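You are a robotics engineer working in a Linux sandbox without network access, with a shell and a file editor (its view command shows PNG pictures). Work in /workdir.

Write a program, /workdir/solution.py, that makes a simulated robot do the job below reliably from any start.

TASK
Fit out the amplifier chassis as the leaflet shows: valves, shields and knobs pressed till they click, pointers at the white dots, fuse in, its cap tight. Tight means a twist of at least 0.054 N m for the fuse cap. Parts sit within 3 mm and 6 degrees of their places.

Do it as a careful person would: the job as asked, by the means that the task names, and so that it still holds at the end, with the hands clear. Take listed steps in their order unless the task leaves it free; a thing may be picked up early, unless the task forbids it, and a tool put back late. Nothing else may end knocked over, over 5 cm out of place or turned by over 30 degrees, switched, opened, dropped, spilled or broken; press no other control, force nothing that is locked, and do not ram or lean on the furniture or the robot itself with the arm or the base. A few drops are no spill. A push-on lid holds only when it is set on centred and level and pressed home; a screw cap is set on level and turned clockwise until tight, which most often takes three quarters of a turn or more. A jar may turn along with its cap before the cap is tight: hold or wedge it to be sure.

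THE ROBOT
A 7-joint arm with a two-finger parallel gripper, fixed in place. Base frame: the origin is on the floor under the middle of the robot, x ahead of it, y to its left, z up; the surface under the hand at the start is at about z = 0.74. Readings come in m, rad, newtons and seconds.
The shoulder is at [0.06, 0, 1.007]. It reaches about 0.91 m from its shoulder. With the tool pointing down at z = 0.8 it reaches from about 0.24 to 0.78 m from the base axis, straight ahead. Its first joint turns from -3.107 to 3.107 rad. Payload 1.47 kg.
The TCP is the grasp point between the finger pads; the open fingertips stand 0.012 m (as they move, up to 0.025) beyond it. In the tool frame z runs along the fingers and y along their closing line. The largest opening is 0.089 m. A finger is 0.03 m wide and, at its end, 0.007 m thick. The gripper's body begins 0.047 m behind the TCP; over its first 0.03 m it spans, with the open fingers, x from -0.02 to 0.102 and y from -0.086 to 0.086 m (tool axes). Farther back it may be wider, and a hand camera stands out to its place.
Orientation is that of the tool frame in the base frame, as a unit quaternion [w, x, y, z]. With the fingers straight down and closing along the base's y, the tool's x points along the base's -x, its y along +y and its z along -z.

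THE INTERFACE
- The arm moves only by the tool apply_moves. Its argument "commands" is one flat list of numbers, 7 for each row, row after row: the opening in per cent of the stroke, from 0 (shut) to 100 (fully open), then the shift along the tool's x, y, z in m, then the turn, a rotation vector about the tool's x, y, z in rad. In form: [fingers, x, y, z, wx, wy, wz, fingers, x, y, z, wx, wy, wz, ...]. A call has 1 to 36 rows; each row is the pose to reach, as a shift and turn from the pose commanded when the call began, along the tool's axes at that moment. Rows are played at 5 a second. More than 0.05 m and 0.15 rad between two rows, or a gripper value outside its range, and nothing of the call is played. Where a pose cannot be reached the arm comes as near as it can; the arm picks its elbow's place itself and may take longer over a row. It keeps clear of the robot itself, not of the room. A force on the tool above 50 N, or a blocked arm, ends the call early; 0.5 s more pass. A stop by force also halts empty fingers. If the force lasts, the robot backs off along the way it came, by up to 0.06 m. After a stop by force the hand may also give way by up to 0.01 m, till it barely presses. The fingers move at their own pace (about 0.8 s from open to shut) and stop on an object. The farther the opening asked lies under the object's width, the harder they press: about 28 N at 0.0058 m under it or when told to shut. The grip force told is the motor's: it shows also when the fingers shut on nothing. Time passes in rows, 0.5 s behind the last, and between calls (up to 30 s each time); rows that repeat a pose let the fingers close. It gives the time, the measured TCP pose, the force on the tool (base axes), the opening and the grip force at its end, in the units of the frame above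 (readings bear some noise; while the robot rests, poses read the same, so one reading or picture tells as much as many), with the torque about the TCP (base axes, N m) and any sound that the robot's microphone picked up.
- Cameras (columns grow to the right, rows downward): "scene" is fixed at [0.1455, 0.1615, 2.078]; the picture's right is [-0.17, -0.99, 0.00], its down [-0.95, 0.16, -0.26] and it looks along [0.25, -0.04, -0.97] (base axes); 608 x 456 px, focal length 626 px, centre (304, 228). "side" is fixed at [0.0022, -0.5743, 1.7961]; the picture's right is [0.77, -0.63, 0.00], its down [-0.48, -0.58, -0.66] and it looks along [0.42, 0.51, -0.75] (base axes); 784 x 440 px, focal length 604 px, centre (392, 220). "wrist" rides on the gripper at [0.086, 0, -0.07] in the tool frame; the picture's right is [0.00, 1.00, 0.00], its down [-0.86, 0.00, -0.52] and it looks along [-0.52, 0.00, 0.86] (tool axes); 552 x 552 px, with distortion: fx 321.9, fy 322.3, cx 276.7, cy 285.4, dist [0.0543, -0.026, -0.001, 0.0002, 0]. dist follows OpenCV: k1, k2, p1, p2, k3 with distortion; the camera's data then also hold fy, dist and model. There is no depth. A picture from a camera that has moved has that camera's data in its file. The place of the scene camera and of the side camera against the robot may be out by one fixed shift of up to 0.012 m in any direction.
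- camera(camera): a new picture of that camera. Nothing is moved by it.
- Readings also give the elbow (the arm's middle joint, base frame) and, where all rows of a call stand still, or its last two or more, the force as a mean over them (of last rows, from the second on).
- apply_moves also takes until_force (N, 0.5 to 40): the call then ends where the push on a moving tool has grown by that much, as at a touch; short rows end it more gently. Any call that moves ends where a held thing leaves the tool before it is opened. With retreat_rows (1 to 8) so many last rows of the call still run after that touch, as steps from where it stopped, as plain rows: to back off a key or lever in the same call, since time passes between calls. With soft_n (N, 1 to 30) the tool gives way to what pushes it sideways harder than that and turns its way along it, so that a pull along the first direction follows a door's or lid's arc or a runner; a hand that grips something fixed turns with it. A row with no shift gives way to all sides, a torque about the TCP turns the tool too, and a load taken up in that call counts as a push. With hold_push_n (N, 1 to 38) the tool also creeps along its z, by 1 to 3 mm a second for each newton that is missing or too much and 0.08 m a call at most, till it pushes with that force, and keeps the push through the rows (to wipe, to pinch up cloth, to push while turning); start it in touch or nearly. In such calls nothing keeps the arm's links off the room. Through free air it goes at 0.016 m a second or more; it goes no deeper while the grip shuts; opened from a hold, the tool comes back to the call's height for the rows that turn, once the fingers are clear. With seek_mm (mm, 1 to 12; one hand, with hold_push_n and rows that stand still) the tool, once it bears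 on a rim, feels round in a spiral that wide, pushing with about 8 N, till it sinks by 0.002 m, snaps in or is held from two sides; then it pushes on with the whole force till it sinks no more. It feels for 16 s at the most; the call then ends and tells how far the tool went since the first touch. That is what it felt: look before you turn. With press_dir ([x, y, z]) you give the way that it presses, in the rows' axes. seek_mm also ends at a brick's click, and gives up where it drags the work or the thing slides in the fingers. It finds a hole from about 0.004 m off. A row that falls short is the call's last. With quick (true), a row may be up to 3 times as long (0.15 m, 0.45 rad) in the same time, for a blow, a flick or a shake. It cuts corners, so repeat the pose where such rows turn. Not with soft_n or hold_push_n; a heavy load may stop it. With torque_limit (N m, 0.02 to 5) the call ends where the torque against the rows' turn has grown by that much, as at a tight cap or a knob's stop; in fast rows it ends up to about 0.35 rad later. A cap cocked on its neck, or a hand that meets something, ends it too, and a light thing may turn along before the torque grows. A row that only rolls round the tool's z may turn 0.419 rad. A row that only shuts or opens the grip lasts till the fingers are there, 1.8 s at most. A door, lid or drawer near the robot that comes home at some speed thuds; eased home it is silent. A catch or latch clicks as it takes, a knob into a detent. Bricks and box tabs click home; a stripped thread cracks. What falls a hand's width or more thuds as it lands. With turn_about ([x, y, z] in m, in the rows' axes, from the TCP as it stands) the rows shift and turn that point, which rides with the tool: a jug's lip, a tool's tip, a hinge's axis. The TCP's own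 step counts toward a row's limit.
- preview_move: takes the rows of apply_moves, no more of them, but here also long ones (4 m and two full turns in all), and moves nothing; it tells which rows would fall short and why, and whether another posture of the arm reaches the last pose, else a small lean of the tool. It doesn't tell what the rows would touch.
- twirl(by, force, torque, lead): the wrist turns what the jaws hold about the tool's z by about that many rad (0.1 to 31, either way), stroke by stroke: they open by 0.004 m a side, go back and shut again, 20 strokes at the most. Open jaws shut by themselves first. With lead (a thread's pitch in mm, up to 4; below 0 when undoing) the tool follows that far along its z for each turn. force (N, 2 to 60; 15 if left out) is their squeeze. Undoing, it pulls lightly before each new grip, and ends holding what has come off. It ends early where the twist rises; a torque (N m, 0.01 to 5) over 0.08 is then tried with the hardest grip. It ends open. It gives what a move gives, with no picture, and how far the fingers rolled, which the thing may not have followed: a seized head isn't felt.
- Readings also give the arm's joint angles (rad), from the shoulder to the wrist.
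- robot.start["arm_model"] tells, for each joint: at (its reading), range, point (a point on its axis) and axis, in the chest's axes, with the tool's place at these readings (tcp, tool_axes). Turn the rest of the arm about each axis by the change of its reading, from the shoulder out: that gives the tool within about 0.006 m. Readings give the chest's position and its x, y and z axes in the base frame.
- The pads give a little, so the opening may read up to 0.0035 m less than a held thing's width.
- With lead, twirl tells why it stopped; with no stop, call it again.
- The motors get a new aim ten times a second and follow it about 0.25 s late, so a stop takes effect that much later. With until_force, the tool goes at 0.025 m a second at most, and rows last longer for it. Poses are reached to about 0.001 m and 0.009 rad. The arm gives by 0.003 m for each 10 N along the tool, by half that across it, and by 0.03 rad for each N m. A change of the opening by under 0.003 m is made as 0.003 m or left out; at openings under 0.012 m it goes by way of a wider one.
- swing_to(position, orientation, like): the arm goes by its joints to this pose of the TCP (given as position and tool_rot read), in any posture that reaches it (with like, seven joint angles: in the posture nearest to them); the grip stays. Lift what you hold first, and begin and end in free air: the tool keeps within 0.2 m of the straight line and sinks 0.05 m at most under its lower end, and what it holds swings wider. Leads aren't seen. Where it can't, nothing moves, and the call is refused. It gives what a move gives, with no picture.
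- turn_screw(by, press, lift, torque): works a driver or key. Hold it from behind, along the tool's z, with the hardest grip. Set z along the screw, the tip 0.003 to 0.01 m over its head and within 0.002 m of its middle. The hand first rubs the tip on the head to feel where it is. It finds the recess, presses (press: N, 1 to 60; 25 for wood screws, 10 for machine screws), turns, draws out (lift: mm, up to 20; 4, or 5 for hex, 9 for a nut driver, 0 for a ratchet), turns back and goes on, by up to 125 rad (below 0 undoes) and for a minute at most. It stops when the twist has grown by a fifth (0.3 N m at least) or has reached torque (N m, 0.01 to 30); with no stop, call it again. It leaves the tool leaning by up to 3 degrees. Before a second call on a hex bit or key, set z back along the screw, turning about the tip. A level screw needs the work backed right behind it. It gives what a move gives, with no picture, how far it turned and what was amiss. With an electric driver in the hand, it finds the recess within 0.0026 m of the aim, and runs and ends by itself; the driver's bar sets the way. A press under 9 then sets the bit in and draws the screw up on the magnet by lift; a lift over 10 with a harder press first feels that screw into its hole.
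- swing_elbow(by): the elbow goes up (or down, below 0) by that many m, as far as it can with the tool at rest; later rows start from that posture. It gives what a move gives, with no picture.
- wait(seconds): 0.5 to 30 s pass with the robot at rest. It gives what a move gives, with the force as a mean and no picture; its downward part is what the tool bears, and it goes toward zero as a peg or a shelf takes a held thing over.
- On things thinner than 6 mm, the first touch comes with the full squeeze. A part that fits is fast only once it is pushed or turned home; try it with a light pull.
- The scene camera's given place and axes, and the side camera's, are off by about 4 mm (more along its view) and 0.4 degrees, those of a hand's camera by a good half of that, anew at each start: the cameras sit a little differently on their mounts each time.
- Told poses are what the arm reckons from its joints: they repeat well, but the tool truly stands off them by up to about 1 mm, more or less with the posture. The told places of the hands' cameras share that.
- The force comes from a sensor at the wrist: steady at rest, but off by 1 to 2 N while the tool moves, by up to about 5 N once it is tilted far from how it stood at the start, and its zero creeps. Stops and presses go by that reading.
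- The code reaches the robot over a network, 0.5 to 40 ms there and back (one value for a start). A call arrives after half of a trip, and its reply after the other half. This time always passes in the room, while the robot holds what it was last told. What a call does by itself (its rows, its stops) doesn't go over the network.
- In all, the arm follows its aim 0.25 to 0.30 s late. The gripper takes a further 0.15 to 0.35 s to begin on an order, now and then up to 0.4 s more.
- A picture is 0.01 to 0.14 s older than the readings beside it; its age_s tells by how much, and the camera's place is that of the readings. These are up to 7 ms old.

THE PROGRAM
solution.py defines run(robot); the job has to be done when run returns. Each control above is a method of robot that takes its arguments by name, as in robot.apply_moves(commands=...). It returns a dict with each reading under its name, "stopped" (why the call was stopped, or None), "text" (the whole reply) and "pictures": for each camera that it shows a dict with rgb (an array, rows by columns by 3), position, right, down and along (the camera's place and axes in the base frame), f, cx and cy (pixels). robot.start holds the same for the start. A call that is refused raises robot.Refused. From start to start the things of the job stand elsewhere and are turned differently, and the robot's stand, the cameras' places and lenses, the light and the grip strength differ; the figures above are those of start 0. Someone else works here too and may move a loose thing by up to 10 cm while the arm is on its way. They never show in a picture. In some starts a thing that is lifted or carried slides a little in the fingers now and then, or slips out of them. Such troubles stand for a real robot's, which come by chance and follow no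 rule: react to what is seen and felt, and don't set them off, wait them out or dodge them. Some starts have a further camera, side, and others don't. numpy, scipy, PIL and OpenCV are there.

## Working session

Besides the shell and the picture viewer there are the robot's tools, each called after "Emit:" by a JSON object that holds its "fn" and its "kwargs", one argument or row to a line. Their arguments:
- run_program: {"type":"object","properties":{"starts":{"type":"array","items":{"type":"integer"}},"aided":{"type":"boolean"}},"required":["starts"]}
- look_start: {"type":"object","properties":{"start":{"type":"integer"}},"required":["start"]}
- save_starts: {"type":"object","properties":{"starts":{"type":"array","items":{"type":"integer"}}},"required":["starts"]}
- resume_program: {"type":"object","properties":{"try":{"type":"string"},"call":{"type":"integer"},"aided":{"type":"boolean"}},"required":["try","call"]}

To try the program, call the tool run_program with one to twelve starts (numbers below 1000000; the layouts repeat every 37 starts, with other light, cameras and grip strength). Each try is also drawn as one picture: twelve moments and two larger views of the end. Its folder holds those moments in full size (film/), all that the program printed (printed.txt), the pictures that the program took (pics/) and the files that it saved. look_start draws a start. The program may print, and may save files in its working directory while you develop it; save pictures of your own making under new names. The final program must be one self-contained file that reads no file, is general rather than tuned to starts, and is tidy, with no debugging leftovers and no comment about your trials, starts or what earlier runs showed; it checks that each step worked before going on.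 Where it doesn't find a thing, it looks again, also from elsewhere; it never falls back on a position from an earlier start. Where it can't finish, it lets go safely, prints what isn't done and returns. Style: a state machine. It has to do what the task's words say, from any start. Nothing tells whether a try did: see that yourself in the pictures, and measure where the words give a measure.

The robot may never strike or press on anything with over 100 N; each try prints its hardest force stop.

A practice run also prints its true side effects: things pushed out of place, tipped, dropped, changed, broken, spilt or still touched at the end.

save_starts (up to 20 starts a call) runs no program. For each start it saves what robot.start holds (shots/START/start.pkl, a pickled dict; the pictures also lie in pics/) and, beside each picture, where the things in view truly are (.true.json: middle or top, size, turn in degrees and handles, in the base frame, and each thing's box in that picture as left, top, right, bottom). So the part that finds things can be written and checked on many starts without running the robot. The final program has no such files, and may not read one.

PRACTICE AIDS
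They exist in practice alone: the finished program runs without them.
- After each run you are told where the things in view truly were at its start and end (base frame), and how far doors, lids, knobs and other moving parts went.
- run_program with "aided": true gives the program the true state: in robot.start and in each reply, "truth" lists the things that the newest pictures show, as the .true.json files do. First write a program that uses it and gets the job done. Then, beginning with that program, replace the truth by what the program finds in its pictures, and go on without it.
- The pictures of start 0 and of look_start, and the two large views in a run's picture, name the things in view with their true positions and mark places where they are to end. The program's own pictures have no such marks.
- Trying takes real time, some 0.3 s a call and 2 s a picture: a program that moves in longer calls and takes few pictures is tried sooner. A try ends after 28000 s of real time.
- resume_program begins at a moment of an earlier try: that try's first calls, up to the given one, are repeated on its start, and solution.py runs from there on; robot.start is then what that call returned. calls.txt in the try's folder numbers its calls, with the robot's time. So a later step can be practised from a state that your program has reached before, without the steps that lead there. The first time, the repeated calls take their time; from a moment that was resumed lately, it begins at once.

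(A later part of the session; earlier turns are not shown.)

View /workdir/runs/021_start201/film.png

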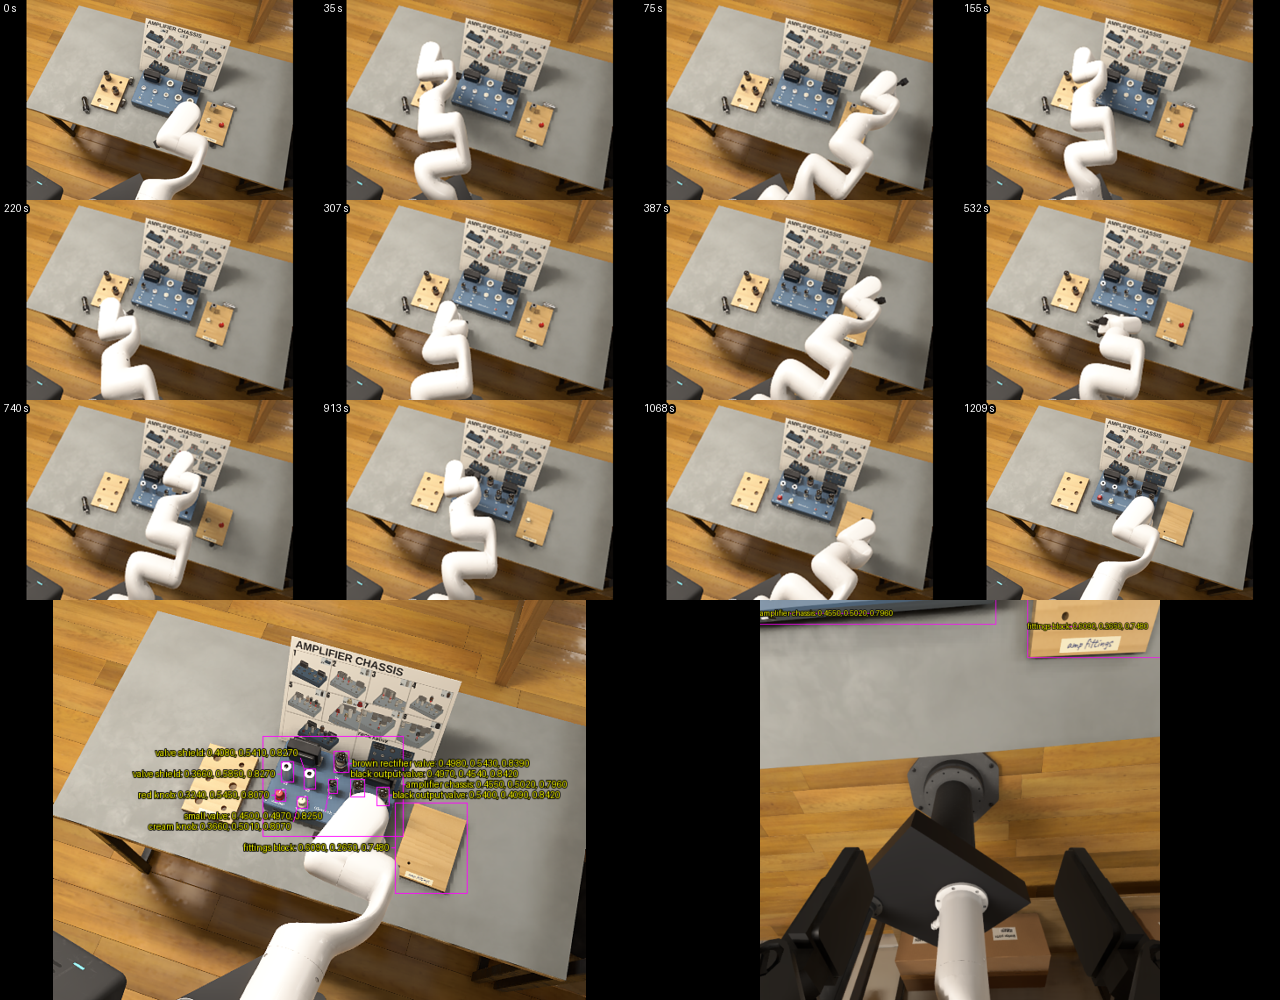

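```bash
cd /workdir && cat src/e_arm.py src/i_job.py
```

```text
# ----------------------------------------------------------------------------------------- arm

DOWN = turn(Y, np.pi)


class Kinematics:
    """The arm's joints, for telling beforehand what it can reach and how it will give."""

    STIFFNESS = np.array([1500, 1500, 1000, 1000, 1000, 800, 800])

    def __init__(self, start):
        model = start['arm_model']
        chest = pose(start['chest position'], np.transpose(start['chest axes']))
        self.points = transform(chest, np.array(model['point']))
        self.axes = unit(rotate(chest, np.array(model['axis'])))
        self.tool = chest @ pose(model['tcp'], np.transpose(model['tool_axes']))
        self.rest, self.limits, self.shoulder = np.array(model['at']), np.array(model['range']).T, self.points[1]

    def chain(self, joints):
        """The joints' places and axes, and the tool's pose, for a stack of joint angles."""
        motion, points, axes = np.tile(np.eye(4), (len(joints), 1, 1)), [], []
        for point, axis, angles in zip(self.points, self.axes, (joints - self.rest).T):
            points.append(transform(motion, point))
            axes.append(rotate(motion, axis))
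            motion = motion @ pose(point) @ turn(axis, angles) @ pose(-point)
        return np.stack(points, 1), np.stack(axes, 1), motion @ self.tool

    def solve(self, frames):
        """Elbow-up joint angles for a stack of tool poses, and their ease: 0 out of reach, 1 comfortable."""
        joints = np.tile([0, 0.3, 0, 1.6, 0, 1.3, 0], (len(frames), 1))
        joints[:, 0] = self.bearing(place_of(frames) - 0.25 * axis_of(frames))
        for _ in range(14):
            points, axes, tool = self.chain(joints)
            miss = np.hstack([place_of(frames) - place_of(tool), 0.3 * np.cross(axis_of(tool), axis_of(frames))])
            rates = np.concatenate([np.cross(axes, place_of(tool)[:, None] - points), 0.3 * axes], -1)
            rates[:, 2] = 0
            step = np.linalg.solve(rates @ rates.swapaxes(1, 2) + 1e-5 * np.eye(7), rates @ miss[..., None])[..., 0]
            joints[:, :6] += step[:, :6] / np.maximum(abs(step[:, :6]).max(1, keepdims=True) / 0.4, 1)
            joints[:, 3] = np.clip(joints[:, 3], 0.35, 3.1)
        joints[:, 6] = np.arctan2(dot(axis_of(frames, 0), axis_of(tool, 1)), dot(axis_of(frames, 0), axis_of(tool, 0)))
        room = np.minimum(joints - self.limits[0], self.limits[1] - joints).min(1)
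        ease = np.min([ramp(room, 0.05, 0.3), ramp(joints[:, 3], 0.45, 0.8), ramp(abs(joints[:, 4]), 2.0, 1.4),
                       ramp(joints[:, 5], 0.2, 0.45), ramp(abs(joints[:, 6]), 2.75, 2.3),
                       ramp(norm(place_of(frames)[:, :2]), 0.215, 0.3)], 0)
        return joints, ease * (norm(miss) < 0.5 * MM)

    def within_reach(self, frames):
        """The tool poses, leaned outward about the TCP where the arm would otherwise fall short of them."""
        wrist = place_of(frames) - 0.25 * axis_of(frames) - self.shoulder
        excess = norm(wrist[..., :2]) - 0.076 - np.sqrt(np.maximum(0.639 ** 2 - wrist[..., 2] ** 2, 0))
        lean = unit(np.cross(wrist, Z)) * np.clip(excess / 0.25, 0, 0.2)[..., None]
        return nudge(frames, np.concatenate([0 * lean, lean], -1))

    def links(self, joints):
        """Points along the middle of the wrist and the forearm."""
        points, axes, tool = self.chain(joints)
        return np.stack([place_of(tool) - axis_of(tool) * back for back in (0.18, 0.22, 0.25)]
                        + [points[:, 5] - axes[:, 4] * back for back in (0, 0.07, 0.14, 0.21, 0.28)], 1)

    def give(self, joints):
        """The matrix that tells how far the tool yields to a force, in m/N."""
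        points, axes, tool = (column[0] for column in self.chain(joints[None]))
        rates, own = np.cross(axes, place_of(tool) - points), tool[:3, :3]
        return rates.T / self.STIFFNESS @ rates + own * (0.2 * MM, 0.2 * MM, 0.3 * MM) @ own.T

    def bearing(self, places):
        return np.arctan2(places[..., 1] - self.shoulder[1], places[..., 0] - self.shoulder[0])

    def to_polar(self, frame, wrist):
        """(bearing, radius, height, two leans, roll) of a tool pose, with the roll wound like the wrist joint."""
        bearing = self.bearing(place_of(frame))
        local = turn(Z, -bearing) @ frame
        upright = aligned(local, -Z)
        roll = -np.arctan2(upright[1, 0], upright[0, 0])
        return np.array([bearing, norm((place_of(frame) - self.shoulder)[:2]), frame[2, 3],
                         *turn_between(upright, local)[:2], wrist + wrap(roll - wrist)])

    def from_polar(self, polar):
        bearing, radius, height, lean_x, lean_y, roll = np.moveaxis(np.asarray(polar), -1, 0)
        return (shift(*self.shoulder[:2]) @ turn(Z, bearing) @ shift(radius, 0, height)
                @ turn(vec(lean_x, lean_y)) @ DOWN @ turn(Z, roll + np.pi))


class Arm:
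    """Moves the tool in straight lines, and keeps track of the pose that the robot was last told."""

    def __init__(self, robot):
        self.robot, self.kinematics, self.sounds = robot, Kinematics(robot.start), ''
        self.read(robot.start)
        self.aim, self.opening = self.tool, self.width

    def read(self, reply):
        self.tool = pose(reply['position'], Rotation.from_quat(np.roll(reply['tool_rot'], -1)).as_matrix())
        self.joints, self.force = np.array(reply['joint angles']), np.array(reply['wrist_force'])
        self.width, self.squeeze, self.reply = reply['gripper_width'], reply['grip_force'], reply
        self.sounds += ''.join(line for line in reply['text'].splitlines() if line.startswith('heard'))
        return reply['stopped']

    @property
    def holding(self):
        return self.squeeze > 6 and self.width > 2.5 * MM

    def perform(self, control, **arguments):
        """Runs one of the robot's own routines, which leave the tool where they see fit."""
        stopped = self.read(getattr(self.robot, control)(**arguments))
        self.aim = self.tool
        return stopped

    def play(self, frames, **options):
        """Takes the tool through these poses. Tells whether a touch, if one is asked for, ended it."""
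        for batch in np.array_split(self.kinematics.within_reach(frames), (len(frames) + 19) // 20):
            rows = step_between(np.eye(4), inverse(self.aim) @ batch)
            rows = np.insert(rows, 0, np.clip(100 * self.opening / OPEN, 0, 100), axis=1)
            stopped = self.read(self.robot.apply_moves(commands=rows.ravel().tolist(), **options))
            if stopped and options and 'as was asked' in stopped:
                way = step_between(self.aim, batch[-1])
                share = dot(place_of(self.tool) - place_of(self.aim), way[:3]) / max(dot(way[:3], way[:3]), 1e-9)
                self.aim = nudge(self.aim, way * np.clip(share, 0, 1))
                return True
            self.aim = batch[-1]
            if stopped or 'out of reach' in self.reply['text']:
                self.aim = self.tool
                raise Trouble(stopped or 'a pose was out of reach')
        return False

    def line(self, goal, stride=0.02, **options):
        way = step_between(self.aim, goal)
        count = int(max(norm(way[:3]) / stride, norm(way[3:]) / 0.12)) + 1
        return self.play(nudge(self.aim, np.linspace(0, 1, count + 1)[1:, None] * way), **options)

    def rise(self, height, stride=0.02):
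        self.line(shift(z=height) @ self.aim, stride)

    def feel(self, goal, force=3.0, stride=0.004):
        """Moves toward the goal and tells whether something was touched on the way."""
        return self.line(goal, stride, until_force=force)

    def trim(self):
        """In free air the tool is where it was told to be, but for noise: this keeps the two in step."""
        self.aim = nudge(self.aim, 0.4 * step_between(self.aim, self.tool))

    def jaws(self, opening):
        self.opening = min(opening, OPEN)
        self.play(np.array([self.aim] * 2))


# ------------------------------------------------------------------------------------- the job

ATTEMPTS = 16  # The troubles after which a step is given up.
HOPS = sorted(itertools.product(range(-3, 4), range(-1, 2)), key=lambda hop: np.hypot(hop[0], 1.6 * hop[1]))


class State(Enum):
    SURVEY = auto()
    CHOOSE = auto()
    INSPECT = auto()
    SEARCH = auto()
    SHOVE = auto()
    PICK = auto()
    SET_DOWN = auto()
    INSERT = auto()
    ALIGN = auto()
    PRESS = auto()
    SCREW = auto()
    RECOVER = auto()
    WITHDRAW = auto()
    DONE = auto()


def backed_off(tool, height):
    """The tool pose raised by that much, in the plane of its pads."""
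    closing = axis_of(tool, 1)
    up = Z - closing * closing[2]
    return pose(up * height / up[2]) @ tool


class Job:
    """The state machine. Each state is the method of its name, which returns the next state."""

    def __init__(self, robot):
        self.robot, self.eyes = robot, Observer(robot)
        self.arm, self.world, self.planner = self.eyes.arm, self.eyes.world, self.eyes.planner
        self.steps, self.troubles, self.surveyed = list(LEAFLET_STEPS), 0, False
        self.part = self.plan = self.grip = None
        self.views = []

    @property
    def kind(self):
        return self.steps[0][0]

    @property
    def seat(self):
        return self.steps[0][1]

    @property
    def fastening(self):
        """The state that follows once the part is set in."""
        return State.SCREW if self.kind is CAP else State.ALIGN if self.kind in KNOBS else State.PRESS

    def run(self):
        state = State.SURVEY
        while state is not State.DONE and self.troubles < ATTEMPTS + 3:
            if self.troubles >= ATTEMPTS:
                state = State.WITHDRAW
            try:
                state = getattr(self, state.name.lower())()
            except (Trouble, ValueError, self.robot.Refused) as trouble:
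                print(f'{state.name.lower()}: {trouble}')
                self.troubles += 1
                self.surveyed &= not isinstance(trouble, Rearranged)
                state = State.RECOVER
        for kind, seat in self.steps:
            print(f'Not done: the {kind.name} at {seat}.')

    # The states.

    def survey(self):
        self.part, self.surveyed = None, False
        self.eyes.survey(span=0.8 + 0.1 * (self.troubles % 3))
        self.eyes.comb(place_of(self.world.fixtures[CHASSIS]))
        self.surveyed = True
        return State.CHOOSE

    def choose(self):
        """Takes up the leaflet's next step, with the part for it that is farthest on."""
        if not self.steps:
            return State.WITHDRAW
        parts = [part for part in self.world.parts if part.kind is self.kind and part.stage < Stage.HOME]
        if not parts:
            raise Rearranged(f'no {self.kind.name} was found')
        self.part = max(parts, key=lambda part: (part.stage, self.world.gap(CHASSIS, part.middle) < 0, part.upright,
                                                 -norm(part.middle)))
        return State.INSPECT

    def inspect(self):
        """Makes sure of the part's pose and plans its next move."""
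        self.views = self.eyes.inspect(self.part)
        if not self.views:
            print(f'The {self.kind.name} is not where it was; looking for it.')
            self.world.refuted.append(self.part)
            return State.SEARCH
        if self.part.stage >= Stage.STOOD_UP and not self.part.upright:
            self.part.stage = Stage.LOOSE
            raise Trouble(f'the {self.kind.name} is not upright')
        if self.part.stage >= Stage.SET_IN:
            return self.fastening
        self.plan = self.planner.transfer(self.part, self.seat)
        return State.PICK if self.plan and len(self.planner.failed) < 3 else State.SHOVE

    def search(self):
        """Looks for a part that has moved: around its last place first, then farther and farther off."""
        self.world.parts.remove(self.part)
        place, self.part = self.part.middle, None
        self.troubles += 1
        self.eyes.search(place)
        self.eyes.comb(place)
        return State.CHOOSE

    def shove(self):
        """Drags a part that is too closely hemmed in to be gripped out into the open."""
        arm, self.planner.failed = self.arm, []
        start, end, outcome = self.planner.shove(self.part)
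        self.eyes.approach(shift(z=0.01) @ start, opening=0)
        if not arm.feel(shift(z=-0.006) @ start, 2.5, 0.002):
            raise Trouble(f'the fingers did not meet the {self.kind.name}')
        arm.line(end @ inverse(start) @ arm.aim, 0.003, hold_push_n=3)
        arm.aim, self.part.frame = arm.tool, outcome
        arm.rise(0.008, 0.002)
        return State.SEARCH

    def pick(self):
        arm, part, grip = self.arm, self.part, self.plan.grip
        height, opening = self.way_out(self.plan.pick) + 0.012, self.planner.widest(self.plan.pick, grip, part)
        self.planner.failed.append(self.plan.pick)
        self.eyes.approach(backed_off(self.plan.pick, height), opening=opening)
        tool = self.last_look() @ self.plan.pick
        for goal, stride in ((backed_off(tool, height - 0.016), 0.02), (tool, 0.004)):
            if arm.feel(goal, 4, stride):
                if arm.tool[2, 3] > tool[2, 3] + 2.5 * MM:
                    raise Trouble(f'the fingers met something on their way to the {self.kind.name}')
                arm.rise(MM)
        arm.jaws(grip.width - 0.007)
        if abs(arm.width - grip.width + MM) > 3.5 * MM:
            arm.jaws(opening)
            raise Trouble(f'the fingers did not get a proper hold of the {self.kind.name}')
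        off = step_between(grip.frame, inverse(arm.tool) @ tool @ grip.frame)
        self.grip = replace(grip, frame=nudge(grip.frame, off * (1, 0, 1, 0, 1, 0)))
        if self.is_fast(0.03, 8):
            self.let_go(part.stage)
            raise Trouble(f'the {self.kind.name} is stuck')
        self.planner.failed.pop()
        return State.INSERT if self.plan.goal.stage is Stage.SET_IN else State.SET_DOWN

    def set_down(self):
        """Stands or lays the part on the free spot, to take it again in a better way."""
        arm, part, target = self.arm, self.part, self.plan.put @ self.plan.grip.frame
        self.carry(shift(z=0.015) @ target)
        arm.feel(shift(z=0.008) @ target @ inverse(self.grip.frame))
        if not arm.feel(shift(z=-0.012) @ target @ inverse(self.grip.frame), 2.5, 0.0015):
            raise Trouble('the table was not met')
        self.let_go(self.plan.goal.stage)
        heading, ground = np.arctan2(part.frame[1, 2], part.frame[0, 2]), self.world.ground(part.middle)
        part.frame = pose(ground) if part.upright else lying(self.kind, ground[None], heading)[0]
        return State.INSPECT if self.surveyed else State.SURVEY

    def insert(self):
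        """Lowers the part into its seat, hopping about a little if it meets the rim."""
        arm, world, descent = self.arm, self.world, DESCENTS[self.kind]
        spin = inverse(self.plan.goal.frames[0]) @ self.plan.put @ self.plan.grip.frame
        self.check_chassis(self.carry(world.seat(self.seat, descent.clear + 20) @ spin))
        closing, height = axis_of(arm.aim, 1), descent.clear
        arm.sounds = ''
        for aside, across in HOPS:
            hop = pose((aside * np.cross(closing, Z) + across * closing) * descent.hop * MM)
            over, under = (hop @ world.seat(self.seat, level) @ spin @ inverse(self.grip.frame)
                           for level in (height + 4, descent.lowest - 5 * (self.kind in VALVES)))
            if arm.feel(over, GUARD):
                continue
            unloaded = arm.force
            arm.feel(under, 5 if self.kind is CAP else 3, 0.003)
            height = self.height_of(arm.tool @ self.grip.frame)
            low_enough = height < descent.entered and self.kind not in VALVES
            if low_enough or self.sinks(unloaded) or self.is_fast(0.004, GUARD):
                self.let_go(Stage.SET_IN)
                return self.fastening
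        raise Trouble(f'the {self.kind.name} would not go in at {self.seat}')

    def align(self):
        """Turns a knob on its shaft till it points at its white dot: before it is pressed, and if need be after."""
        arm, knob, rest = self.arm, self.kind, DESCENTS[self.kind].home + 1
        width, seat = 2 * knob.solids[-1].half[0], self.world.seat(self.seat, rest)
        tool, pressed = self.hover(rest + knob.hold + 2, width, width + 0.02), self.part.stage is Stage.PRESSED
        for _ in range(5):
            view = self.eyes.glance(self.part)
            seen = settle(knob, seat, [view])
            if seen.merit < 0.6 * CONVINCING or norm(place_of(seen.frame) - place_of(seat)) > 3 * MM:
                self.touch_top()
                raise Trouble(f'the {knob.name} was not seen on its shaft')
            error = turn_between(pointing(knob, seen.frame, [view]), seat)[2]
            if abs(error) < np.radians(4 if pressed else 2):
                return self.next_step() if pressed else State.PRESS
            arm.feel(tool)
            arm.jaws(width - 0.004)
            tool = tool @ turn(Z, -error)
            arm.line(tool, torque_limit=0.2)
            arm.jaws(width + 0.016)
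            arm.rise(0.025, 0.008)
        raise Trouble(f'the {knob.name} would not point at its dot')

    def press(self):
        """Presses straight down on the part, harder and harder, till it clicks. The fuse only has to be right down."""
        arm, home = self.arm, self.touch_top()

        def is_home():
            return arm.tool[2, 3] < home[2, 3] + 2.5 * MM and ('snap' in arm.sounds or self.kind is FUSE)

        for force in range(6, 10 if self.kind is FUSE else 52, 2):
            if not is_home():
                self.push(home, force)
        done = is_home()
        self.push(home, 0)
        arm.rise(0.012)
        if not done:
            self.part.stage = Stage.STOOD_UP
            raise Trouble(f'the {self.kind.name} did not go home')
        self.part.stage = Stage.PRESSED
        return State.ALIGN if self.kind in KNOBS else self.next_step()

    def screw(self):
        """Screws the cap down in strokes short enough for the hand to keep clear of the valves."""
        arm, width = self.arm, 2 * CAP.radius
        self.touch_top()
        tools, costs = self.planner.upright_hand(self.world.seat(self.seat, DESCENTS[CAP].home + 13), width, self.part)
        free = np.tile(costs < costs.min() + 1.5, 2)[::-1]
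        runs = [np.argmin(np.append(free[k:k + 13], False)) for k in range(len(tools))]
        start, stroke = tools[::-1][np.argmax(runs)], max(max(runs) - 1, 2) * 2 * np.pi / len(tools)
        self.eyes.approach(start, opening=width + 0.008)
        for _ in range(int(22 / stroke)):
            stopped = arm.perform('twirl', by=stroke, force=20, torque=0.1, lead=1.5)
            arm.opening = arm.width
            if stopped:
                break
            arm.line(start)
        arm.rise(0.035, 0.008)
        if not stopped or 'torque asked' not in stopped:
            raise Trouble('the fuse cap did not get tight')
        self.touch_top()
        arm.rise(0.012)
        if self.height_of(self.part.frame) > DESCENTS[CAP].home + 2:
            raise Trouble('the fuse cap jammed before it was down')
        return self.next_step()

    def recover(self):
        """Frees the hand safely, and looks again: at the part first, at everything if troubles go on."""
        if self.grip and self.arm.holding:
            self.plan = self.planner.way_to_let_go(self.part, self.grip)
            return State.SET_DOWN
        if self.grip:
            self.part.frame, self.grip = pose(self.world.ground(place_of(self.arm.tool))), None
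            return State.SEARCH
        if self.arm.holding:
            self.arm.jaws(self.arm.width + 0.012)
        return State.INSPECT if self.part and self.surveyed and self.troubles % 4 else State.SURVEY

    def withdraw(self):
        """Sets down whatever is still held, and takes the hand clear of the work."""
        arm = self.arm
        if self.grip and arm.holding:
            arm.feel(shift(z=self.world.table - arm.aim[2, 3]) @ arm.aim)
            self.let_go(Stage.LOOSE)
        bearing = arm.kinematics.bearing(place_of(arm.tool))
        self.eyes.travel(arm.kinematics.from_polar([bearing, 0.4, TABLE + 0.3, 0, 0, 0]), OPEN)
        return State.DONE

    # What the states share.

    def next_step(self):
        self.part.frame, self.part.stage = self.world.seat(self.seat, DESCENTS[self.kind].home), Stage.HOME
        print(f'Done: the {self.kind.name} at {self.seat}.')
        self.steps, self.part, self.troubles = self.steps[1:], None, 0
        self.planner.failed, self.world.refuted, self.arm.sounds = [], [], ''
        return State.CHOOSE

    def height_of(self, frame):
        return (frame[2, 3] - self.world.seat(self.seat)[2, 3]) / MM

    def way_out(self, tool):
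        """How far the tool must rise from this pose for the fingertips to be clear of the part."""
        top = -lowest(DOWN @ self.part.frame, part_points(self.kind))
        return top + 0.01 - lowest(tool, hand_points(0.02)[hand_points(0.02)[:, 2] > 0])

    def last_look(self):
        """Checks from just above that the part is still there, and returns the last correction to its pose."""
        part, view = self.part, self.eyes.glance(self.part)
        if view.find(self.kind.shape.marks(part.frame[None], view.eye, 48)[0])[2].mean() < 0.8:
            return np.eye(4)
        seen = settle(self.kind, part.frame, [view])
        moved = norm(np.cross(seen.middle - part.middle, unit(part.middle - view.eye)))
        if seen.merit < 0.6 * CONVINCING or moved > 4 * MM:
            raise Trouble(f'the {self.kind.name} is not where it was seen')
        before = part.frame
        part.frame = fit(self.kind.shape, before, self.views + [view], leeway(self.kind, before) / 2, (2, 1.2, 1))[0]
        return part.frame @ inverse(before)

    def carry(self, frame):
        """Brings the held part to that pose, and sees there whether it has moved in the jaws. Returns the view."""
        held, middle = self.grip.frame, Z * self.kind.length / 2
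        self.eyes.approach(frame @ inverse(held), load=transform(held, part_points(self.kind)))
        if not self.arm.holding:
            raise Trouble(f'the {self.kind.name} has slipped out of the fingers')
        tool, view = self.arm.tool, self.eyes.glance(self.part)
        seen = inverse(tool) @ between_pads(self.kind, tool @ held, tool, view)
        slide = transform(seen, middle) - transform(held, middle)
        askew = angle_between(axis_of(seen), axis_of(held)) > 0.15
        if askew or norm(slide) > 2.4 * MM:
            print(f'The {self.kind.name} has slid in the fingers.')
            self.grip = replace(self.grip, frame=seen if askew else pose(slide) @ held)
        return view.shade(self.world.solids(self.part) + Part(self.kind, tool @ self.grip.frame).solids)

    def check_chassis(self, view):
        """Corrects the chassis's pose by a close view of it."""
        world, freedom = self.world, freedoms(MM, 0.3 * MM, 0, 0.005)
        world.move_chassis(fit(CHASSIS, world.fixtures[CHASSIS], [view], freedom, (4, 2, 1.2, 1))[0])
        world.check_furniture([view])

    def let_go(self, stage):
        arm, part = self.arm, self.part
        part.frame, part.stage = arm.tool @ self.grip.frame, stage
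        arm.jaws(self.planner.widest(arm.tool, self.grip, part))
        self.grip = None
        arm.line(backed_off(arm.aim, self.way_out(arm.aim) + 0.012), 0.008)

    def is_fast(self, height, force):
        """Lifts the held part by that height, unless it resists with that force."""
        start = self.arm.aim
        fast = self.arm.feel(backed_off(start, height), force, height / 4)
        if fast:
            self.arm.line(start, 0.004)
        return fast

    def sinks(self, unloaded):
        """Whether the held part sinks under a light push, as it does in its seat but not on the rim.

        A valve is then pushed on, giving way to the side, till its socket holds it upright.
        """
        arm = self.arm
        tool, touched = arm.aim.copy(), arm.tool[2, 3]
        for force in (12, 14, 16, 16) if self.kind in VALVES else (12,):
            self.push(tool, force)
            tool[:2, 3] = (place_of(arm.tool) + 0.3 * MM * (arm.force - unloaded))[:2]
            sunk = touched - arm.tool[2, 3] > 0.8 * MM
            if not sunk or 'snap' in arm.sounds:
                break
        self.push(tool, 0)
        return sunk or 'snap' in arm.sounds

    def push(self, tool, force):
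        """Bears straight down along the tool pose's plumb line with about that force, allowing for the arm's give."""
        arm = self.arm
        give = arm.kinematics.give(arm.joints) @ (-force * Z)
        try:
            arm.line(pose(give + Z * (arm.tool[2, 3] - tool[2, 3])) @ tool, 0.003)
        except Trouble:
            if 'snap' not in arm.sounds:
                raise

    def hover(self, height, width, opening):
        """Brings the hand upright over the seat. Returns its pose with the fingertips at that height and width."""
        arm = self.arm
        tools, costs = self.planner.upright_hand(self.world.seat(self.seat, height), width, self.part)
        tool = tools[np.argmin(costs + 0.3 * norm(turn_between(arm.aim, tools)))]
        if norm(step_between(arm.aim, tool) * (5, 5, 0, 1, 1, 1)) > 0.11:
            self.eyes.approach(shift(z=0.03) @ tool, opening=opening)
        arm.jaws(opening)
        return tool

    def touch_top(self):
        """Sets the shut fingertips on the part to feel how deep it sits. Returns their pose for when it is home."""
        arm, descent = self.arm, DESCENTS[self.kind]
        home = self.hover(descent.home + self.kind.length / MM, 0, 0)
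        if not (arm.feel(shift(z=0.016) @ home, GUARD) or arm.feel(shift(z=-0.006) @ home, 2.5, 0.002)):
            self.part.stage = Stage.LOOSE
            raise Trouble(f'the {self.kind.name} is not in its seat')
        height = descent.home + (arm.tool[2, 3] - home[2, 3]) / MM
        self.part.frame = self.world.seat(self.seat, height)
        if height > descent.entered + 1.5:
            self.part.stage = Stage.STOOD_UP
            raise Trouble(f'the {self.kind.name} sits on the rim')
        return home


def run(robot):
    Job(robot).run()
```

```bash
cd /workdir && cat dev/hook.py | head -50; grep -h -i "stop" runs/01[689]_start*/moves.txt | grep -i -v "touch\|grown\|twist" | cut -c1-260 | head -30
```

```text
# ---- dev hook
import pickle as _pk, time as _t, traceback as _tb
np.set_printoptions(precision=2,suppress=True,linewidth=200)
_LOG=open('log.txt','w');_N={'pic':0,'call':0,'clock':0}
def log(*a): _LOG.write('[%d c%d p%d] '%(_N['clock'],_N['call'],_N['pic'])+' '.join(map(str,a))+'\n'); _LOG.flush()
TRUTH=[]
_pic=Observer.picture
def _picture(self,camera='wrist'):
    o=self.robot.camera(camera=camera);_N['call']+=1
    d=dict(o['pictures'][camera],tool=self.arm.tool,width=self.arm.width)
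    TRUTH[:]=o.get('truth') or []
    e=dict(d,truth=o.get('truth'),cam=camera,q=self.arm.joints);e['rgb']=cv2.imencode('.jpg',d['rgb'][...,::-1],[cv2.IMWRITE_JPEG_QUALITY,98,cv2.IMWRITE_JPEG_SAMPLING_FACTOR,cv2.IMWRITE_JPEG_SAMPLING_FACTOR_444])[1]
    _N['pic']+=1;_pk.dump(e,open('v%03d.pkl'%_N['pic'],'wb'));return d
Observer.picture=_picture
_read=Arm.read
_MV=open('moves.txt','w')
def _rd(self,reply):
    r=_read(self,reply);_N['clock']=reply['clock'];_N['call']+=hasattr(self,'aim')
    ex=[l for l in reply['text'].split('\n') if l.split(':')[0] not in('clock','position','tool_rot','wrist_force','torque','gripper_width','grip_force','joint angles','elbow','chest position','chest axes','mean force',"joints allow a turn about the tool's z of")]
    _MV.write(f"c{_N['call']} t{reply['clock']:.1f} p{place_of(self.tool)*1000} f{self.force} tq{reply['torque']} w{self.width*1000:.1f} g{self.squeeze} q{self.joints} {[e[:260] if 'as was asked' not in e else 'touch' for e in ex]}\n");_MV.flush()
    return r
Arm.read=_rd
c332 t612.4 p[641.6  43.7 881.3] f[-0.3  0.6 -0.4] tq[-0.08, -0.02, 0.02] w21.3 g0.0 q[ 0.05  0.55  0.26  1.6  -0.69  1.23 -1.04] ['stopped in row 3: the held thing left the tool; the commanded pose is now the measured one']
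c350 t595.2 p[460.6 416.  905.9] f[-0.4 -1.1  0.5] tq[0.15, 0.01, -0.01] w0.0 g22.9 q[ 0.55  0.41  0.3   1.7  -0.14  1.03 -1.5 ] ['heard: snap', 'stops so far: 1, the hardest at 50 N', 'stopped in row 1: the force on the tool passed its limit at 50 N (the read
c351 t596.0 p[461.6 414.6 905.9] f[-0.2 -0.9 -0.3] tq[0.14, -0.03, 0.0] w0.0 g23.1 q[ 0.55  0.43  0.3   1.68 -0.14  1.06 -1.48] ['stops so far: 1, the hardest at 50 N']
c352 t596.7 p[461.1 414.1 917.5] f[ 0.1 -0.9 -0.5] tq[0.14, 0.02, 0.0] w0.0 g23.0 q[ 0.55  0.41  0.3   1.66 -0.14  1.09 -1.49] ['stops so far: 1, the hardest at 50 N']
c353 t597.6 p[461.3 414.9 925.7] f[-0.3 -1.  -0.5] tq[0.14, -0.03, -0.01] w0.0 g22.7 q[ 0.55  0.41  0.3   1.65 -0.14  1.11 -1.49] ['stops so far: 1, the hardest at 50 N']
c354 t599.6 p[297.7 538.5 937.8] f[-0.1 -1.1 -0.4] tq[0.21, 0.06, -0.06] w88.9 g0.0 q[ 0.53  0.61  0.59  1.46  0.22  1.29 -1.85] ['stops so far: 1, the hardest at 50 N']
c355 t600.9 p[297.7 538.9 937.4] f[-0.3 -1.1 -0.4] tq[0.19, 0.02, -0.05] w88.9 g0.0 q[ 0.92  0.55  0.06  1.44  0.51  1.36 -2.02] ['stops so far: 1, the hardest at 50 N']
c357 t602.9 p[221.5 562.2 937. ] f[-0.1 -1.  -0.2] tq[0.16, 0.0, -0.01] w88.9 g0.1 q[ 1.29  0.41 -0.    1.59  0.    1.15 -1.54] ['stops so far: 1, the hardest at 50 N']
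c359 t607.1 p[203.5 568.3 924.1] f[-0.2 -1.1 -0.3] tq[0.16, -0.01, 0.0] w49.7 g0.0 q[ 1.36  0.43 -0.05  1.6   0.02  1.11 -1.04] ['stops so far: 1, the hardest at 50 N']
c360 t609.1 p[203.  568.4 887.1] f[ 0.  -1.1 -0.3] tq[0.16, 0.0, 0.01] w49.7 g0.0 q[ 1.39  0.46 -0.08  1.66  0.04  1.03 -1.05] ['stops so far: 1, the hardest at 50 N']
c362 t610.5 p[202.6 568.9 871.4] f[-0.1 -1.  -0.5] tq[0.16, 0.01, 0.01] w49.7 g0.0 q[ 1.39  0.48 -0.08  1.67  0.04  0.99 -1.05] ['stops so far: 1, the hardest at 50 N']
c363 t613.3 p[202.3 569.1 829.8] f[-0.1 -1.  -0.4] tq[0.15, -0.01, 0.0] w49.7 g0.1 q[ 1.38  0.54 -0.07  1.71  0.04  0.89 -1.05] ['stops so far: 1, the hardest at 50 N']
c364 t615.4 p[202.2 568.9 829.6] f[ 0.  -1.1 -0.4] tq[0.17, -0.01, 0.0] w28.7 g21.9 q[ 1.38  0.53 -0.07  1.72  0.04  0.88 -1.05] ['stops so far: 1, the hardest at 50 N']
c365 t617.1 p[202.6 568.3 859.6] f[ 0.1 -1.  -0.8] tq[0.16, 0.03, -0.01] w28.7 g21.8 q[ 1.38  0.49 -0.06  1.7   0.04  0.95 -1.05] ['stops so far: 1, the hardest at 50 N']
c366 t618.7 p[201.8 568.1 981.8] f[ 0.1 -1.  -1. ] tq[0.15, 0.01, 0.01] w28.7 g22.0 q[ 1.4   0.39 -0.09  1.5   0.03  1.25 -1.04] ['stops so far: 1, the hardest at 50 N']
c367 t621.5 p[463.6 325.9 982.5] f[ 0.1 -1.2 -0.6] tq[0.18, 0.03, 0.0] w28.7 g22.3 q[ 0.91  0.16 -0.25  1.81  0.04  1.18 -1.73] ['stops so far: 1, the hardest at 50 N']
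c368 t624.9 p[464.6 326.3 912. ] f[ 0.1 -1.  -0.7] tq[0.16, 0.02, 0.0] w28.7 g21.9 q[ 0.96  0.23 -0.31  1.93  0.09  0.99 -1.77] ['stops so far: 1, the hardest at 50 N']
c370 t626.9 p[463.8 326.9 895.4] f[ 0.2 -1.1 -0.6] tq[0.16, 0.04, 0.01] w28.7 g21.7 q[ 0.96  0.25 -0.3   1.96  0.09  0.95 -1.77] ['stops so far: 1, the hardest at 50 N']
c372 t629.9 p[463.9 326.1 881.8] f[ 0.3 -1.1  5.1] tq[0.16, 0.0, 0.01] w28.7 g21.3 q[ 0.95  0.26 -0.29  1.98  0.1   0.9  -1.78] ['stops so far: 1, the hardest at 50 N']
c373 t630.9 p[464.2 326.4 881.8] f[ 0.4 -0.9  1.9] tq[0.15, -0.01, 0.0] w28.7 g21.9 q[ 0.95  0.27 -0.29  1.98  0.1   0.91 -1.78] ['stops so far: 1, the hardest at 50 N']
c374 t632.4 p[464.3 326.4 881. ] f[ 0.3 -0.9 -0.3] tq[0.13, 0.05, 0.0] w49.7 g0.2 q[ 0.95  0.27 -0.29  1.98  0.1   0.91 -1.78] ['stops so far: 1, the hardest at 50 N']
c375 t634.6 p[463.8 326.2 939.3] f[-0.1 -1.2 -0.6] tq[0.17, -0.01, 0.0] w49.7 g0.0 q[ 0.95  0.19 -0.29  1.9   0.07  1.06 -1.75] ['stops so far: 1, the hardest at 50 N']
c376 t636.4 p[464.  326.5 939.4] f[-0.1 -0.9 -0.6] tq[0.14, -0.01, 0.0] w0.0 g22.0 q[ 0.95  0.19 -0.29  1.9   0.07  1.06 -1.75] ['stops so far: 1, the hardest at 50 N']
c377 t637.7 p[463.8 325.9 925.7] f[ 0.1 -1.  -0.4] tq[0.15, 0.02, -0.01] w0.0 g22.4 q[ 0.94  0.21 -0.28  1.92  0.07  1.02 -1.76] ['stops so far: 1, the hardest at 50 N']
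c379 t640.6 p[464.  326.2 917.8] f[ 0.2 -1.2  5.1] tq[0.2, 0.0, 0.01] w0.0 g22.2 q[ 0.94  0.21 -0.28  1.93  0.07  0.99 -1.76] ['stops so far: 1, the hardest at 50 N']
c380 t641.4 p[463.8 326.8 917.7] f[ 0.  -1.   6.6] tq[0.15, 0.0, 0.01] w0.0 g21.8 q[ 0.94  0.21 -0.28  1.93  0.07  0.99 -1.75] ['stops so far: 1, the hardest at 50 N']
c381 t642.1 p[463.5 326.3 917.5] f[-0.1 -1.   7.6] tq[0.18, -0.01, 0.01] w0.0 g22.4 q[ 0.94  0.21 -0.28  1.94  0.07  0.99 -1.75] ['stops so far: 1, the hardest at 50 N']
c382 t642.9 p[463.9 326.2 916.9] f[-0.1 -1.  10.3] tq[0.17, 0.0, 0.01] w0.0 g22.6 q[ 0.94  0.21 -0.28  1.94  0.07  0.99 -1.75] ['stops so far: 1, the hardest at 50 N']
c383 t643.6 p[464.3 326.2 916.6] f[-0.3 -1.  11.7] tq[0.17, -0.01, 0.01] w0.0 g22.2 q[ 0.94  0.21 -0.28  1.94  0.07  0.99 -1.76] ['stops so far: 1, the hardest at 50 N']
c384 t644.4 p[463.9 325.9 916.5] f[-0.2 -1.1 13. ] tq[0.18, -0.01, 0.01] w0.0 g22.0 q[ 0.94  0.21 -0.28  1.94  0.07  0.98 -1.75] ['stops so far: 1, the hardest at 50 N']
```

```bash
cd /workdir && diff solution.py dev/sol_021.py && echo same; grep -h "passed its limit" runs/01[689]_start*/moves.txt | sed 's/.*\] \[/[/' | sed 's/stops so far: [0-9]*, //' | sort | uniq -c | sort -rn | cut -c1-360
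```

```text
same
     11 ['heard: snap', 'the hardest at 50 N', 'stopped in row 1: the force on the tool passed its limit at 50 N (the readings are from after the stop); the commanded pose is now the measured one']
      1 ['the hardest at 50 N', 'stopped in row 5: the force on the tool passed its limit at 50 N (the readings are from after the stop); the commanded pose is now the measured one']
      1 ['the hardest at 50 N', 'stopped in row 1: the force on the tool passed its limit at 50 N (the readings are from after the stop); the commanded pose is now the measured one']
```

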